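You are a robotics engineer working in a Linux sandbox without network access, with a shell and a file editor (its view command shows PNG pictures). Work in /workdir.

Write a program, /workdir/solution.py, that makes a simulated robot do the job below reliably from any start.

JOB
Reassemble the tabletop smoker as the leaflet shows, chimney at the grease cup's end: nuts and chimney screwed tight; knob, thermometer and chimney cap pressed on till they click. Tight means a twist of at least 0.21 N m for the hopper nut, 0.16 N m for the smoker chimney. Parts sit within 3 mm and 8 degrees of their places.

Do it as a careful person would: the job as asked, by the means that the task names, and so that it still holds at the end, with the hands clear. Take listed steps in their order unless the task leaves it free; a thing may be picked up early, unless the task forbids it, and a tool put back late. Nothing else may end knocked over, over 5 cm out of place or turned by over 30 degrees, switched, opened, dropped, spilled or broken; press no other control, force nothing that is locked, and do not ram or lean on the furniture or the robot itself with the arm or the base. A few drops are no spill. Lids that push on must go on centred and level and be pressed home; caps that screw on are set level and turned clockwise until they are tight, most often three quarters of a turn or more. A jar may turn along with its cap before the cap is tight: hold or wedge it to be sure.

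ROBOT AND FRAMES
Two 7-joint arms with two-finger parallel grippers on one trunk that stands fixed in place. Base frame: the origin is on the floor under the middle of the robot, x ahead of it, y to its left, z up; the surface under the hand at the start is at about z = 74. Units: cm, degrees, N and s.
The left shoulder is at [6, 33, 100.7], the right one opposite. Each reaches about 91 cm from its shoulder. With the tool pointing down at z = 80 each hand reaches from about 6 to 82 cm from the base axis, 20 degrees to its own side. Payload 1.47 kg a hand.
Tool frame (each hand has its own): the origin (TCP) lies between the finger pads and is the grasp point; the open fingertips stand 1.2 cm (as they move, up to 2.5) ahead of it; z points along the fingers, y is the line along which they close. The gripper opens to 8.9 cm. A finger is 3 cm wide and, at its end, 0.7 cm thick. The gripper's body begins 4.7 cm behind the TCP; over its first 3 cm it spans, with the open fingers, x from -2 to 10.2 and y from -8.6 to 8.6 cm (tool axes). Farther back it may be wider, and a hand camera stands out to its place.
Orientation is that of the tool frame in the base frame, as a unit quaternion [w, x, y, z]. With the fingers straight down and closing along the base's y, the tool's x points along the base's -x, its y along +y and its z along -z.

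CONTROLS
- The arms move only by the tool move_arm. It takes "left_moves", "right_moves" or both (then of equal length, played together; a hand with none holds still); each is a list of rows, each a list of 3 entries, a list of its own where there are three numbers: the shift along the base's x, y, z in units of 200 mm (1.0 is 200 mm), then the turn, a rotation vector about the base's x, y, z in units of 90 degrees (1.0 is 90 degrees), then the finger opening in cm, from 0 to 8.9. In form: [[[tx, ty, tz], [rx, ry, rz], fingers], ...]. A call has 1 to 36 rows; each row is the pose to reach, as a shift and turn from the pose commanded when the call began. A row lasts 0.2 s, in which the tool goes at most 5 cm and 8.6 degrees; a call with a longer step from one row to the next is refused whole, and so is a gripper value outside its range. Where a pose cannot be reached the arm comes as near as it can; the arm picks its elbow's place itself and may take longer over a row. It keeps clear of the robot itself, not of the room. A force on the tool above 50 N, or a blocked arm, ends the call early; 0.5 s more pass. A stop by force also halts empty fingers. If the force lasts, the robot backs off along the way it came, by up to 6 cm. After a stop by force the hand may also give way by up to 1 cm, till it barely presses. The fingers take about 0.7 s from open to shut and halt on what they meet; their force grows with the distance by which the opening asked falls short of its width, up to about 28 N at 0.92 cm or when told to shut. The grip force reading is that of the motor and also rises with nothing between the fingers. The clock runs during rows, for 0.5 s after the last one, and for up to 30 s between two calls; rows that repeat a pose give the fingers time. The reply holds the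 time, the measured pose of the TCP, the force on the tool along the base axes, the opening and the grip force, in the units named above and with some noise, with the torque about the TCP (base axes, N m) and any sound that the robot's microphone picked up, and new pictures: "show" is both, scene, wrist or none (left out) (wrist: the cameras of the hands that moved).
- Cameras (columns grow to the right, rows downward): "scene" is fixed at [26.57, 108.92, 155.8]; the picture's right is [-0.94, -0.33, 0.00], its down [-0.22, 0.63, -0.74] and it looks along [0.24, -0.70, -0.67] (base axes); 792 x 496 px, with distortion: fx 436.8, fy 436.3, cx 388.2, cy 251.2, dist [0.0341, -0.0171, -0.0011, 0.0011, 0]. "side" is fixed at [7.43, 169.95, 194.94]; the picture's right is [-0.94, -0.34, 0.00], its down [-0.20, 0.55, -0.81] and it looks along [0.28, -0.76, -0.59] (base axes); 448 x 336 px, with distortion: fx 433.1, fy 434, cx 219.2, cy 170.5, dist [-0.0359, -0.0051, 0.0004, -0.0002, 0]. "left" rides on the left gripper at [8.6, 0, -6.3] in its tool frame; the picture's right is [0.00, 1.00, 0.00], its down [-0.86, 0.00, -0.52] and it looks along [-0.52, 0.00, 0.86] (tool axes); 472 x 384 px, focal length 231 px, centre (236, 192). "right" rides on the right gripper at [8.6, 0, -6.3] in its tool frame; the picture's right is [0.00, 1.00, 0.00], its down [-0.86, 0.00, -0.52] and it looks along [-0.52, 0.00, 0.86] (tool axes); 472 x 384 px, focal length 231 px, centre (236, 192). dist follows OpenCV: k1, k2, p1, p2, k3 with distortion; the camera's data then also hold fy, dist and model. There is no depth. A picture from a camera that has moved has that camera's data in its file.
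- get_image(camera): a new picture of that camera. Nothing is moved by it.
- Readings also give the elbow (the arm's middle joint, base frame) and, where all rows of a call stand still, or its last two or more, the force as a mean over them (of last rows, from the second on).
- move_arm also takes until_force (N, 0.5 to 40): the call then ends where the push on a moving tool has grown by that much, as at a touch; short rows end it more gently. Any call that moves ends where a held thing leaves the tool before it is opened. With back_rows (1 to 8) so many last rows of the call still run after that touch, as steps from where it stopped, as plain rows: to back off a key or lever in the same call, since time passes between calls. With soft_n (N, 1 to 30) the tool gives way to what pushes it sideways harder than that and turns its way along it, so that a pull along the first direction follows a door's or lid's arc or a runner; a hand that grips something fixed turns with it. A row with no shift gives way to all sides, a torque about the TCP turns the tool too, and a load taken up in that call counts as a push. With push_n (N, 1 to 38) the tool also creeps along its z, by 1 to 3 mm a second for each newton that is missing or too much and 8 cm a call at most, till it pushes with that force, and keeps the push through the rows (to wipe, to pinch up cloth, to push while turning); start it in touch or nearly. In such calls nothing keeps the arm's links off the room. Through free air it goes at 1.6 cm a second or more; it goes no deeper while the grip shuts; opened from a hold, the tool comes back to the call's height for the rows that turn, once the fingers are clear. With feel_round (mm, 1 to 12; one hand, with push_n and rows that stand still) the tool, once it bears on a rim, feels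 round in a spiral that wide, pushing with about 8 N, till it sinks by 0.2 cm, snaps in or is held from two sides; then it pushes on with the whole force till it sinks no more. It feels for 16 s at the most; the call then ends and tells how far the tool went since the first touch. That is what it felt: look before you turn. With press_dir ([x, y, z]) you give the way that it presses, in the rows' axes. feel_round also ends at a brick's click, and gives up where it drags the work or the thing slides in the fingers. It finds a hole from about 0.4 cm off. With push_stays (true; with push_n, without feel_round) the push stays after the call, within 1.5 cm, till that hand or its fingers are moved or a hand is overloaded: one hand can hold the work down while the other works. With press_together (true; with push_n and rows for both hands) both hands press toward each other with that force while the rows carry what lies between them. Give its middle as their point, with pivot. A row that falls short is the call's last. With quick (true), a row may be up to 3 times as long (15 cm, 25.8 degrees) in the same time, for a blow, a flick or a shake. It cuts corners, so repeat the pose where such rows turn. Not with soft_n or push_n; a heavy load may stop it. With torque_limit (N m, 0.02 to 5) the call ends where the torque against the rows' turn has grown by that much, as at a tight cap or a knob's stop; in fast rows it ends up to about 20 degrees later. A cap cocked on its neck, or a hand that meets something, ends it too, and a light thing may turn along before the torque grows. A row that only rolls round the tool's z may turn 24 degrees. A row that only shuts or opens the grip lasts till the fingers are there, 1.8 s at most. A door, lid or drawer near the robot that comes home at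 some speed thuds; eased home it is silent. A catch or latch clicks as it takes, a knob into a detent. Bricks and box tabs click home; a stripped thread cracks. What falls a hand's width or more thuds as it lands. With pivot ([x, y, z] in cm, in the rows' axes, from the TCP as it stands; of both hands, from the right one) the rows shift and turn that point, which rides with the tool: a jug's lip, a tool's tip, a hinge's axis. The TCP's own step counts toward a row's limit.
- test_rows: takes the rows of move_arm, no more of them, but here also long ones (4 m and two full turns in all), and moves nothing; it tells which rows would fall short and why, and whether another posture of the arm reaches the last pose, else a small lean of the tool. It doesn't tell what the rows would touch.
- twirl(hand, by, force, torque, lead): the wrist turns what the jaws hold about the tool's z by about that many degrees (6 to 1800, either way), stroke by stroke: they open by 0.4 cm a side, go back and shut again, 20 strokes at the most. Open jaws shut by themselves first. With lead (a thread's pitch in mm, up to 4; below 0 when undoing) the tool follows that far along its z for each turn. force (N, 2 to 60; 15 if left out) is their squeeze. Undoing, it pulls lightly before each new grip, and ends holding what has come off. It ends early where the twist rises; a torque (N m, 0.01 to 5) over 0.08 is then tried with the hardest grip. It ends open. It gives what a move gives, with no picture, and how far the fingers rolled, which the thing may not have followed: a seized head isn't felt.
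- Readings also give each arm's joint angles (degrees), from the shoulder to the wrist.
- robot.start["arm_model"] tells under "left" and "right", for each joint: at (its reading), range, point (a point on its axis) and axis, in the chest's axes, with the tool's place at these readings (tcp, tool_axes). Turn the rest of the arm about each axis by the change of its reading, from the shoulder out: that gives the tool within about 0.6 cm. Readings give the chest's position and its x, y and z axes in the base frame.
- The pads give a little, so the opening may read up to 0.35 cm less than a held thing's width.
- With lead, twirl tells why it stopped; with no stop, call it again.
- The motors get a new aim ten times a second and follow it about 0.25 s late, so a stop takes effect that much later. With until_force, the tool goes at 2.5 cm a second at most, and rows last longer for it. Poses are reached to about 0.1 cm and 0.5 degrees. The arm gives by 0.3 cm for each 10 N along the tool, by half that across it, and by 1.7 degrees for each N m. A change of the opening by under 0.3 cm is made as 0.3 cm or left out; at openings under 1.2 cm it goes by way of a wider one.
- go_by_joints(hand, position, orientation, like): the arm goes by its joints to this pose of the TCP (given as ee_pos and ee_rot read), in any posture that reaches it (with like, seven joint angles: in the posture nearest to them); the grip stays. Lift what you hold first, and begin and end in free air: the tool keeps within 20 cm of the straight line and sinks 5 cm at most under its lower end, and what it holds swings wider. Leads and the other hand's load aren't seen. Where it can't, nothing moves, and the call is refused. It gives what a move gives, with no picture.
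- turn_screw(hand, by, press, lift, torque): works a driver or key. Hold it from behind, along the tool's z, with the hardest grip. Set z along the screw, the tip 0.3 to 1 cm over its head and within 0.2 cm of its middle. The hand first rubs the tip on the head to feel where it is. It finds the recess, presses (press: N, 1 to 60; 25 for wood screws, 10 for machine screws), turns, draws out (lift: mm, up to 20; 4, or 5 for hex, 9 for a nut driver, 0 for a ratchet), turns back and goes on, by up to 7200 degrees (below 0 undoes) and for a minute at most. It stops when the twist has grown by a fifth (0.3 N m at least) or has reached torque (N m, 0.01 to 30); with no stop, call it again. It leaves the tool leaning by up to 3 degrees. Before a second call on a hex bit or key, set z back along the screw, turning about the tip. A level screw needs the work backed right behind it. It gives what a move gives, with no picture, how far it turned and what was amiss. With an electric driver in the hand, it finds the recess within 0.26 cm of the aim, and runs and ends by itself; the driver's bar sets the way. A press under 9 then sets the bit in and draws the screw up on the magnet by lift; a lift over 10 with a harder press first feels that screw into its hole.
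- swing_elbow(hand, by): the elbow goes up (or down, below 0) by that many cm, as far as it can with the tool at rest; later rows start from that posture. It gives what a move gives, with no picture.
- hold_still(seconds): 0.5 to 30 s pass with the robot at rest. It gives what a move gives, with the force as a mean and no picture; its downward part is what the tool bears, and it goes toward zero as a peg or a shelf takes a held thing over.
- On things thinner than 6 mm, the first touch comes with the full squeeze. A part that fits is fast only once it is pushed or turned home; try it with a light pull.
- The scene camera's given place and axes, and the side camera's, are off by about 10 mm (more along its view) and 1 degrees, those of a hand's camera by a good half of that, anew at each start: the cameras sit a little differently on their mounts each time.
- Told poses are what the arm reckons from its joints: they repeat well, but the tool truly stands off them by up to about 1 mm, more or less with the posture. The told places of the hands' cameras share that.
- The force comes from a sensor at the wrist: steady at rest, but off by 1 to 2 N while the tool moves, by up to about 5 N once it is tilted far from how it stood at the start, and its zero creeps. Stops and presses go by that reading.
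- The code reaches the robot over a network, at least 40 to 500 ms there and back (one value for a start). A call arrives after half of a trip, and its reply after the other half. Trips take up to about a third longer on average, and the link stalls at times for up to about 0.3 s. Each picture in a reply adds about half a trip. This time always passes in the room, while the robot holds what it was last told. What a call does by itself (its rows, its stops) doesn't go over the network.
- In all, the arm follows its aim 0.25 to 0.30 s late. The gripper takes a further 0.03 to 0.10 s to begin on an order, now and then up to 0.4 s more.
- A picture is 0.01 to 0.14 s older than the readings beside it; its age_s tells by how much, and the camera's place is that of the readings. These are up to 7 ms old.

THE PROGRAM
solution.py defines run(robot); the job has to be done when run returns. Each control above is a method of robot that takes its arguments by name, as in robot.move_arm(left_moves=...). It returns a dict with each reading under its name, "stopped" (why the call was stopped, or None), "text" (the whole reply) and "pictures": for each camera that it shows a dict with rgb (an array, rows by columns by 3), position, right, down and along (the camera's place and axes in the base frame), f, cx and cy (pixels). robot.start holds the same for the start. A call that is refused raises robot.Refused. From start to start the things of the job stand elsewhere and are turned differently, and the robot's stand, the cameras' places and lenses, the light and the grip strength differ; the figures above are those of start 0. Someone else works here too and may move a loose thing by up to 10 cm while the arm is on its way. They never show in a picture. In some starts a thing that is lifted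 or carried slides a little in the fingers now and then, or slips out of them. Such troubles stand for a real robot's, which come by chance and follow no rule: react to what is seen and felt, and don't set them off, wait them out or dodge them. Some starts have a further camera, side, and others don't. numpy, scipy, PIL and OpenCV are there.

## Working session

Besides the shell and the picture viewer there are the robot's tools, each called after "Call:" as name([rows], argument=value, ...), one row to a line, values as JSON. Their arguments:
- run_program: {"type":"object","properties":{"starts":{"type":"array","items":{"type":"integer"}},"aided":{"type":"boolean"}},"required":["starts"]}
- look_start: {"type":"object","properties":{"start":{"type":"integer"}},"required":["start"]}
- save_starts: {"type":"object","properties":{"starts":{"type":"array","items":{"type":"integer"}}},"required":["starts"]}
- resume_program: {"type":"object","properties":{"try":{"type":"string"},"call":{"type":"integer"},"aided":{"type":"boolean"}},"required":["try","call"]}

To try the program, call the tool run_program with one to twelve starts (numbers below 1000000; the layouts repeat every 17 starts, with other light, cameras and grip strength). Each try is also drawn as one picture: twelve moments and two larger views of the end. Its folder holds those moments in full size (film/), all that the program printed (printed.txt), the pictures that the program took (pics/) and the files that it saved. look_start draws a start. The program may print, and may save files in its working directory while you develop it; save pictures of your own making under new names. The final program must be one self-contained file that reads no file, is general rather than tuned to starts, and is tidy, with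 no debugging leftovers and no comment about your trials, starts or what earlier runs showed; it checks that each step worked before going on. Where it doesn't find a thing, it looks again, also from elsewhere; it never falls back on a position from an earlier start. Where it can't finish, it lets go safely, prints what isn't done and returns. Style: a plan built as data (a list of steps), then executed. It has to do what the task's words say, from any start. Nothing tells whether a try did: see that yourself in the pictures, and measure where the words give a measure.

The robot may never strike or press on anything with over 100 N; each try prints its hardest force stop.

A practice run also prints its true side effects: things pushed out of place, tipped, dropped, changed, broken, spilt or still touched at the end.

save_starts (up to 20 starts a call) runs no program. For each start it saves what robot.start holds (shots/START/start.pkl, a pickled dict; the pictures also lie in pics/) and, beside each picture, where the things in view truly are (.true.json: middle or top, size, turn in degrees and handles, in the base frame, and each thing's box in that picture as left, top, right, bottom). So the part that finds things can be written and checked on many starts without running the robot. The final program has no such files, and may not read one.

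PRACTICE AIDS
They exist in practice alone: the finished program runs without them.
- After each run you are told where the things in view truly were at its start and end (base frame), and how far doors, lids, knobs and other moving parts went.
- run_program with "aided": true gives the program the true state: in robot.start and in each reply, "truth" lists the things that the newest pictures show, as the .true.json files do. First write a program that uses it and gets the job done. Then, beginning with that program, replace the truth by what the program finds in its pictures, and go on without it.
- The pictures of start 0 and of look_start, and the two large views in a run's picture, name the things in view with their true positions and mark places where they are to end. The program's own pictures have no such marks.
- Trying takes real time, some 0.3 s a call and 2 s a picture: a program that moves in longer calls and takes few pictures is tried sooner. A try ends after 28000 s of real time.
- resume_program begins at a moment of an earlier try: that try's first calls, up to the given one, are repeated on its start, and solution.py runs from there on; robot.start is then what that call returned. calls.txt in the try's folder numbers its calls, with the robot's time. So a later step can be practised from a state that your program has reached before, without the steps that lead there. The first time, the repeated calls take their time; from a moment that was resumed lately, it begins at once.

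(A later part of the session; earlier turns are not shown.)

```bash
cd /workdir && cat tools/mont.py tools/meas.py tools/pfit.py tools/cal.py; ls start0/pics runs/009_start1 runs/009_start1/pics | head -60; cat runs/009_start1/log.txt | head -8
```

```text
import cv2,numpy as np,sys
def mont(ims,cols,out,scale=1.0):
    ims=[cv2.imread(i) if isinstance(i,str) else i for i in ims]
    if scale!=1: ims=[cv2.resize(i,None,fx=scale,fy=scale,interpolation=cv2.INTER_CUBIC if scale>1 else cv2.INTER_AREA) for i in ims]
    h=max(i.shape[0] for i in ims); w=max(i.shape[1] for i in ims)
    rows=(len(ims)+cols-1)//cols
    M=np.zeros((rows*h,cols*w,3),np.uint8)
    for k,i in enumerate(ims):
        if i.ndim==2: i=cv2.cvtColor(i,cv2.COLOR_GRAY2BGR)
        M[(k//cols)*h:(k//cols)*h+i.shape[0],(k%cols)*w:(k%cols)*w+i.shape[1]]=i
    cv2.imwrite(out,M)
if __name__=='__main__':
    mont(sys.argv[4:],int(sys.argv[2]),sys.argv[1],float(sys.argv[3]))
import numpy as np, cv2, pickle
from scipy.spatial.transform import Rotation as Rot
from tools.mont import mont
CAL=pickle.load(open('/workdir/dev/cal.pkl','rb'))
class V:
    def __init__(s,shot,x):
        p=shot['pic']; s.tag=shot['tag']; s.rgb=p['rgb']; s.pic=p; s.x=x
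        R=Rot.from_matrix(np.array([p['right'],p['down'],p['along']]).T).as_matrix()
        s.R=R@Rot.from_rotvec(np.radians(x[:3])).as_matrix(); s.T=np.array(p['position'])+R@x[3:6]; s.f=p['f']; s.c=np.array([p['cx']-.5,p['cy']-.5])
    def proj(s,P):
        q=(P-s.T)@s.R; return q[...,:2]/q[...,2:]*s.f+s.c
    def ray(s,u,v): return s.R@np.r_[(np.array([u,v])-s.c)/s.f,1]
    def on(s,u,v,z): r=s.ray(u,v); return s.T+r*(z-s.T[2])/r[2]
def load(f,h,key): return [V(s,CAL[key]) for s in pickle.load(open(f'/workdir/runs/{f}/shots.pkl','rb')) if s['hand']==h]
SM=load('006_start0','left','0L'); A=load('007_start0','left','0L'); B=load('008_start0','left','0L'); C=load('008_start17','right','17R')
def plane(v,O,ex,ey,xr,yr,ppc=30,gamma=.7,grid=1):
    xs=np.arange(xr[0],xr[1],1/ppc); ys=np.arange(yr[1],yr[0],-1/ppc)
    P=np.array(O,float)+xs[None,:,None]*np.array(ex,float)+ys[:,None,None]*np.array(ey,float)
    uv=v.proj(P).astype(np.float32)
    im=cv2.remap(v.rgb[:,:,::-1],uv[...,0],uv[...,1],cv2.INTER_CUBIC)
    im=(255*(im/255.)**gamma).astype(np.uint8); o=im.copy()
    for x in np.arange(np.ceil(xr[0]/grid)*grid,xr[1],grid):
        u=int(round((x-xr[0])*ppc)); cv2.line(o,(u,0),(u,9999),(255,255,0) if x%5 else (0,255,0),1); cv2.putText(im,'%g'%x,(u+1,10),0,.35,(255,255,255));cv2.putText(o,'%g'%x,(u+1,10),0,.35,(255,255,255))
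    for y in np.arange(np.ceil(yr[0]/grid)*grid,yr[1],grid):
        u=int(round((yr[1]-y)*ppc)); cv2.line(o,(0,u),(9999,u),(255,255,0) if y%5 else (0,255,0),1); cv2.putText(im,'%g'%y,(1,u-1),0,.35,(255,255,255)); cv2.putText(o,'%g'%y,(1,u-1),0,.35,(255,255,255))
    return cv2.addWeighted(im,.75,o,.25,0)
def sweep(vs,xy,r,zs):
    out=[]
    g=np.mgrid[-r:r:.08,-r:r:.08].transpose(1,2,0)+xy
    for z in zs:
        P=np.dstack([g,np.full(g.shape[:2],z)]); L=[]
        for v in vs:
            uv=v.proj(P).astype(np.float32)
            if uv.min()<2 or uv[...,0].max()>470 or uv[...,1].max()>340: continue
            a=cv2.remap(v.rgb.mean(2).astype(np.float32),uv[...,0],uv[...,1],cv2.INTER_LINEAR); a-=a.mean(); L.append(a.ravel()/np.linalg.norm(a))
        L=np.array(L); out.append(((L@L.T).sum()-len(L))/max(1,len(L)*(len(L)-1)))
    return zs[np.argmax(out)].round(2),round(max(out),2)
import numpy as np, cv2
exec(open('/workdir/src/00_head.py').read()); exec(open('/workdir/src/10_mesh.py').read())
from tools.meas import *
from tools.cal import fmask
FM=fmask()
def measure(v,P,D,rng):
    uv=v.proj(P); t=unit(v.proj(P+.05*D)-uv); n=np.c_[-t[:,1],t[:,0]]
    s=np.arange(-rng-1,rng+1.01,.5)
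    if not hasattr(v,'im'): v.im=(v.rgb/255.).astype(np.float32)**.8
    prof=0
    for k in(-1,0,1):
        g=(uv[:,None]+s[None,:,None]*n[:,None]+k*t[:,None]).astype(np.float32)
        prof=prof+cv2.remap(v.im,g[...,0],g[...,1],cv2.INTER_CUBIC,borderMode=cv2.BORDER_REPLICATE)/3
    m=np.linalg.norm(prof[:,2:]-prof[:,:-2],axis=2); s=s[1:-1]
    pk=(m[:,1:-1]>=m[:,2:])&(m[:,1:-1]>m[:,:-2])
    sc=np.sqrt(m[:,1:-1])*pk*np.exp(-.5*(s[1:-1]/(rng*.6))**2); i=sc.argmax(1)+1; r=np.arange(len(i))
    a,b,c=m[r,i-1],m[r,i],m[r,i+1]; off=s[i]+.25*(a-c)/np.minimum(a-2*b+c,-1e-6)
    ui=np.round(uv).astype(int); ok=(ui[:,0]>3)&(ui[:,0]<468)&(ui[:,1]>3)&(ui[:,1]<380)&((P-v.T)@v.R[:,2]>3)
    ok[ok]=FM[ui[ok,1],ui[ok,0]]>0
    w=ok*(sc.max(1)>0)*b**2/(b**2+.04**2)
    return uv+off[:,None]*n,n,w
def pfit(build,par,pose,views,fixed=(),ranges=(5,4,3,2,2,1.5,1.5),free6=(0,1,5),spacing=.25,occ=None,prior=.5,show=None,zoom=2,cols=5,size=None):
    names=[k for k in par if k not in fixed]; par=dict(par); par0=dict(par)
    for rng in ranges:
        S=Solid(build(**par)); dV=[]
        for k in names:
            dV.append((np.concatenate([r.reshape(-1,3) for c,r in build(**{**par,k:par[k]+.01})])-S.vertices)/.01)
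        Js=[];rs=[];ws=[]
        for v in views:
            eye=carry(inverse(pose),v.T); a,b,t=S.contour(eye,spacing); t=t[:,None]
            P=carry(pose,S.vertices[a]*(1-t)+S.vertices[b]*t); D=unit(S.vertices[b]-S.vertices[a])@pose[:3,:3].T
            q,n,w=measure(v,P,D,rng); uv=v.proj(P)
            G=np.stack([((v.proj(P+.01*e)-uv)*n).sum(1)/.01 for e in np.eye(3)],1)
            J=np.c_[G,np.radians(np.cross(P-pose[:3,3],G))][:,list(free6)]
            J=np.c_[J,np.array([(((d[a]*(1-t)+d[b]*t)@pose[:3,:3].T)*G).sum(1) for d in dV]).reshape(len(dV),len(P)).T]
            Js.append(J); rs.append(((q-uv)*n).sum(1)); ws.append(w)
        J=np.concatenate(Js); r=np.concatenate(rs); w=np.concatenate(ws); x=np.zeros(J.shape[1]); nf=len(free6)
        pr=np.r_[np.full(nf,.01),np.full(len(names),1/prior**2*3)]; x0=np.r_[np.zeros(nf),[par0[k]-par[k] for k in names]]
        for it in range(6):
            W=w/(1+((r-J@x)/(rng*.3))**2); H=J.T@(J*W[:,None])+np.diag(pr); x=np.linalg.solve(H,J.T@(W*r)+pr*x0)
        ch=np.zeros(6); ch[list(free6)]=x[:nf]; pose=nudged(pose,ch)
        for k,d in zip(names,x[nf:]): par[k]+=d
    sd=np.sqrt(np.diag(np.linalg.inv(H)))[nf:]
    print('pose',pose[:3,3].round(2),round(yaw_of(pose),1),'tilt',round(tilt_of(pose),1),'rms',np.sqrt((W*(r-J@x)**2).sum()/W.sum()).round(2),' '.join('%s=%.2f%s'%(k,par[k],'?' if s>.03 else '') for k,s in zip(names,sd)))
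    ims=[]; S=Solid(build(**par))
    for v in views:
        P,D=S.outline_points(carry(inverse(pose),v.T),spacing*.7); uv=v.proj(carry(pose,P))
        lo=np.maximum(uv.min(0)-8,0).astype(int); hi=np.minimum(uv.max(0)+8,[472,384]).astype(int)
        if (hi-lo).min()<8: continue
        z=zoom if size is None else size/(hi-lo).max()
        im=cv2.resize((255*(v.rgb[lo[1]:hi[1],lo[0]:hi[0],::-1]/255.)**.7).astype(np.uint8),None,fx=z,fy=z,interpolation=cv2.INTER_CUBIC)
        for p in (uv-lo+.5)*z-.5: cv2.circle(im,tuple(np.round(p).astype(int).tolist()),0,(0,255,0),-1)
        ims.append(im)
    return par,pose,ims
import numpy as np, cv2, pickle, sys
from scipy.spatial.transform import Rotation as Rot
from scipy.optimize import least_squares
def camRT(p):
    R=np.array([p['right'],p['down'],p['along']]).T
    return Rot.from_matrix(R).as_matrix(), np.array(p['position'],float)
def fmask():
    m=np.full((384,472),255,np.uint8)
    cv2.fillPoly(m,[np.array([[10,384],[20,310],[75,290],[118,218],[150,218],[172,290],[130,384]]),np.array([[462,384],[452,310],[397,290],[354,218],[322,218],[300,290],[342,384]])],0); m[345:]=0
    return m
def feats(p):
    g=cv2.cvtColor(p['rgb'],cv2.COLOR_RGB2GRAY)
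    g=(255*(g/255.)**0.7).astype(np.uint8)
    k,d=cv2.SIFT_create(contrastThreshold=0.015,enable_precise_upscale=True).detectAndCompute(g,fmask())
    uv=np.array([a.pt for a in k]); 
    d=np.sqrt(d/(d.sum(1,keepdims=True)+1e-9))
    return np.c_[(uv-[p['cx']-OFF,p['cy']-OFF])/p['f'],np.ones(len(uv))],d
OFF=0.5
def calib(pics,verbose=True):
    F=[feats(p) for p in pics]; C=[camRT(p) for p in pics]; M=[]
    for i in range(len(pics)):
        for j in range(i):
            if np.linalg.norm(C[i][1]-C[j][1])<3 or len(F[i][1])<3 or len(F[j][1])<3: continue
            s=F[i][1]@F[j][1].T; b=s.argmax(1); top=np.sort(s,1)[:,-2:]; dd=np.sqrt(np.maximum(2-2*top,1e-9))
            ok=(dd[:,1]<0.75*dd[:,0])&(s.argmax(0)[b]==np.arange(len(b)))
            for a in np.nonzero(ok)[0]: M.append((i,j,*F[i][0][a],*F[j][0][b[a]]))
    M=np.array(M); I=M[:,0].astype(int); J=M[:,1].astype(int); A=M[:,2:5]; B=M[:,5:8]
    Rs=np.array([c[0] for c in C]); Ts=np.array([c[1] for c in C])
    def geo(x):
        R=Rs@Rot.from_rotvec(np.radians(x[:3])).as_matrix(); T=Ts+Rs@x[3:6]
        sc=np.array([1+x[6],1+x[6],1]) if len(x)>6 else 1
        a=np.einsum('nij,nj->ni',R[I],A*sc); b=np.einsum('nij,nj->ni',R[J],B*sc); t=T[J]-T[I]
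        ea=np.cross(t,b); eb=np.cross(t,a)
        ga=np.einsum('nji,nj->ni',R[I],ea)[:,:2]; gb=np.einsum('nji,nj->ni',R[J],eb)[:,:2]
        r=231*(a*ea).sum(1)/np.sqrt((ga**2).sum(1)+(gb**2).sum(1))
        n=np.cross(a,b); da=(np.cross(t,b)*n).sum(1)/(n*n).sum(1)
        return r,T[I]+a*da[:,None],da
    x=np.zeros(6); r,P,da=geo(x); keep=(np.abs(r)<14)&(da>5)&(P[:,2]>70)&(P[:,2]<105)
    for sc in (4,2,1,.5,.4):
        o=least_squares(lambda x:np.r_[geo(x)[0][keep],x/.6*.5],x,loss='cauchy',f_scale=sc); x=o.x
    r,P,da=geo(x); inl=keep&(np.abs(r)<1)
    o2=least_squares(lambda x:np.r_[geo(x)[0][inl]],np.r_[x,0],loss='cauchy',f_scale=.4)
    if verbose: print('matches',len(M),keep.sum(),inl.sum(),'med',np.median(np.abs(r[inl])).round(2),'x',x.round(3),'sd',(0.4*np.sqrt(np.diag(np.linalg.inv(o.jac.T@o.jac)))).round(3),'with f',o2.x.round(3))
    return x,P[inl]
if __name__=='__main__':
    L=lambda f,h:[s['pic'] for s in pickle.load(open(f'runs/{f}/shots.pkl','rb')) if s['hand']==h]
    out={}
    for name,pics in [('0L a',L('006_start0','left')),('0L b',L('007_start0','left')+L('008_start0','left')),('0L',L('006_start0','left')+L('007_start0','left')+L('008_start0','left')),('0R',L('006_start0','right')),('8L',L('006_start8','left')),('8R',L('006_start8','right')),('17R',L('008_start17','right'))]:
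        print(name,end=' '); out[name]=calib(pics)[0]
    pickle.dump(out,open('dev/cal.pkl','wb'))
runs/009_start1:
calls.txt
film
film.png
log.pkl
log.txt
pics
printed.txt
solution.py

runs/009_start1/pics:
000_left.json
000_left.png
000_right.json
000_right.png
000_scene.json
000_scene.png
000_side.json
000_side.png
002_right.json
002_right.png
004_right.json
004_right.png
005_right.json
005_right.png
007_right.json
007_right.png
008_right.json
008_right.png
010_right.json
010_right.png
011_right.json
011_right.png
014_left.json
014_left.png
016_left.json
016_left.png
017_left.json
017_left.png
019_left.json
019_left.png
020_left.json
020_left.png
022_left.json
022_left.png
023_left.json
023_left.png

start0/pics:
000_left.json
000_left.png
000_right.json
000_right.png
000_scene.json
000_scene.png
000_side.json
000_side.png
1 [3] move_arm {'left_moves': 7, 'quick': True} time_s: 3.0 | ee_pos: [38.05, 49.97, 110.03] | wrist_force: [0.1, 0.0, 0.1] | wrist_torque: [0.0, 0.01, 0.0] | opening: 8.89 | gripper_force: 0.0 | joint angles: [24.1, -30.5, -38.2, 116.1, -18.2, 88.7, -89.6]
2 [7] move_arm {'right_moves': 13, 'quick': True, 'show': 'wrist'} time_s: 6.4 | ee_pos: [38.35, -54.68, 97.57] | wrist_force: [0.0, -0.1, -0.4] | mean force: [0.0, -0.36, -0.17] | wrist_torque: [0.04, -0.03, -0.01] | opening: 8.89 | gripper_force: 0.2 | joint angles: [41.8, -45.1, -73.4, 125.1, -17.3, 73.9, -89.1]
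3 [11] move_arm {'right_moves': 8, 'quick': True, 'show': 'wrist'} time_s: 8.9 | ee_pos: [35.17, -28.46, 99.13] | wrist_force: [-0.1, -0.1, 0.1] | mean force: [0.14, 0.69, 0.03] | wrist_torque: [0.01, -0.02, 0.0] | opening: 8.89 | gripper_force: 0.1 | joint angles: [19.5, -47.2, -10.3, 153.7, -6.4, 62.1, -5.9]
4 [15] move_arm {'right_moves': 10, 'quick': True, 'show': 'wrist'} time_s: 11.8 | ee_pos: [42.01, -6.95, 97.52] | wrist_force: [0.2, -0.1, 0.3] | mean force: [0.53, 0.55, 0.21] | wrist_torque: [-0.01, 0.01, 0.01] | opening: 8.89 | gripper_force: 0.1 | joint angles: [57.4, -15.1, -29.1, 135.1, 21.3, 47.4, -74.7]
5 [19] move_arm {'right_moves': 9, 'quick': True, 'show': 'wrist'} time_s: 14.5 | ee_pos: [57.83, 0.46, 98.73] | wrist_force: [-0.3, -0.2, 0.0] | mean force: [0.14, 0.27, 0.17] | wrist_torque: [0.02, -0.04, -0.01] | opening: 8.89 | gripper_force: 0.0 | joint angles: [56.2, 8.1, -22.8, 122.1, 16.4, 11.6, -15.5]
6 [22] move_arm {'right_moves': 13, 'quick': True, 'show': 'wrist'} time_s: 18.0 | ee_pos: [57.96, -11.53, 96.89] | wrist_force: [-0.2, 0.3, -0.2] | mean force: [-0.02, 0.11, 0.01] | wrist_torque: [-0.05, -0.03, 0.0] | opening: 8.89 | gripper_force: 0.0 | joint angles: [84.0, 24.1, -56.9, 105.5, -18.9, 56.0, 90.7]
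7 [26] move_arm {'right_moves': 9, 'quick': True, 'show': 'wrist'} time_s: 20.8 | ee_pos: [66.06, -28.03, 96.52] | wrist_force: [0.2, 0.3, -0.1] | mean force: [0.21, 0.31, 0.1] | wrist_torque: [-0.04, 0.0, -0.03] | opening: 8.89 | gripper_force: 0.0 | joint angles: [36.0, 8.3, -31.5, 129.8, -2.0, 0.2, 8.3]
8 [29] move_arm {'right_moves': 7, 'quick': True, 'show': 'wrist'} time_s: 23.1 | ee_pos: [64.09, -49.71, 96.54] | wrist_force: [0.1, -0.1, 0.2] | mean force: [-0.06, -0.37, 0.24] | wrist_torque: [0.02, 0.03, 0.01] | opening: 8.89 | gripper_force: 0.1 | joint angles: [-7.6, 7.8, -4.7, 126.6, 40.0, 3.3, -41.2]
```

View /workdir/start0/pics/000_scene.png

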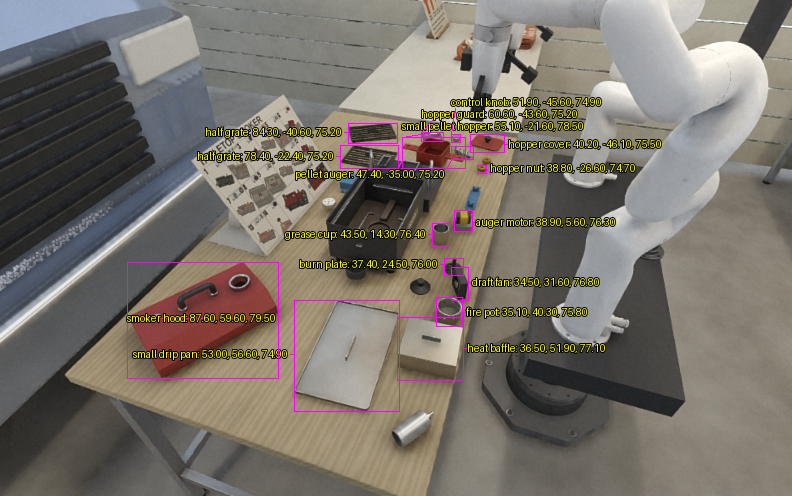

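```bash
cd /workdir && python tools/mont.py v/a.png 5 0.8 $(ls runs/009_start1/pics/0*_right.png runs/009_start1/pics/0*_left.png | grep -v 000_) runs/009_start1/pics/000_left.png; cat runs/009_start1/log.txt | tail -9 | cut -c1-260
```

```text
8 [29] move_arm {'right_moves': 7, 'quick': True, 'show': 'wrist'} time_s: 23.1 | ee_pos: [64.09, -49.71, 96.54] | wrist_force: [0.1, -0.1, 0.2] | mean force: [-0.06, -0.37, 0.24] | wrist_torque: [0.02, 0.03, 0.01] | opening: 8.89 | gripper_force: 0.1 | joint 
9 [33] move_arm {'right_moves': 7, 'quick': True} time_s: 25.4 | ee_pos: [37.95, -50.01, 109.89] | wrist_force: [0.7, -0.3, 0.1] | wrist_torque: [0.04, 0.09, 0.0] | opening: 8.89 | gripper_force: 0.2 | joint angles: [-5.6, -23.5, -17.4, 117.0, -6.9, 85.5, -61.
10 [37] move_arm {'left_moves': 7, 'quick': True, 'show': 'wrist'} time_s: 28.4 | ee_pos: [36.89, 65.77, 97.53] | wrist_force: [0.4, -0.3, 0.3] | mean force: [0.53, 0.2, 0.19] | wrist_torque: [0.06, 0.06, 0.0] | opening: 8.89 | gripper_force: 0.1 | joint angle
11 [41] move_arm {'left_moves': 7, 'quick': True, 'show': 'wrist'} time_s: 30.7 | ee_pos: [35.2, 40.48, 99.16] | wrist_force: [0.2, 0.1, 0.3] | mean force: [-0.06, -0.68, 0.4] | wrist_torque: [-0.01, 0.03, 0.0] | opening: 8.89 | gripper_force: 0.2 | joint angl
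12 [45] move_arm {'left_moves': 10, 'quick': True, 'show': 'wrist'} time_s: 33.6 | ee_pos: [42.04, 19.0, 97.57] | wrist_force: [0.1, -0.2, 0.2] | mean force: [0.44, -0.47, 0.3] | wrist_torque: [0.05, 0.01, 0.0] | opening: 8.89 | gripper_force: 0.1 | joint angl
13 [50] move_arm {'left_moves': 9, 'quick': True, 'show': 'wrist'} time_s: 36.4 | ee_pos: [57.73, 7.54, 98.73] | wrist_force: [0.1, -0.1, 0.3] | mean force: [0.55, -0.1, 0.52] | wrist_torque: [0.03, 0.03, 0.01] | opening: 8.89 | gripper_force: 0.0 | joint angl
14 [55] move_arm {'left_moves': 13, 'quick': True, 'show': 'wrist'} time_s: 39.9 | ee_pos: [57.96, 19.58, 96.85] | wrist_force: [0.0, 0.1, 0.1] | mean force: [0.17, 0.62, 0.22] | wrist_torque: [-0.03, 0.0, -0.01] | opening: 8.89 | gripper_force: 0.2 | joint an
15 [60] move_arm {'left_moves': 9, 'quick': True, 'show': 'wrist'} time_s: 42.7 | ee_pos: [66.02, 32.03, 96.54] | wrist_force: [0.2, 0.1, 0.6] | mean force: [0.4, 0.2, 0.68] | wrist_torque: [-0.01, 0.08, 0.0] | opening: 8.89 | gripper_force: 0.1 | joint angles
16 [63] move_arm {'left_moves': 7, 'quick': True, 'show': 'wrist'} time_s: 45.0 | ee_pos: [64.17, 57.4, 96.52] | wrist_force: [0.2, 0.1, 0.3] | mean force: [-0.04, 0.7, 0.17] | wrist_torque: [-0.03, 0.04, 0.0] | opening: 8.89 | gripper_force: 0.1 | joint angle
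```

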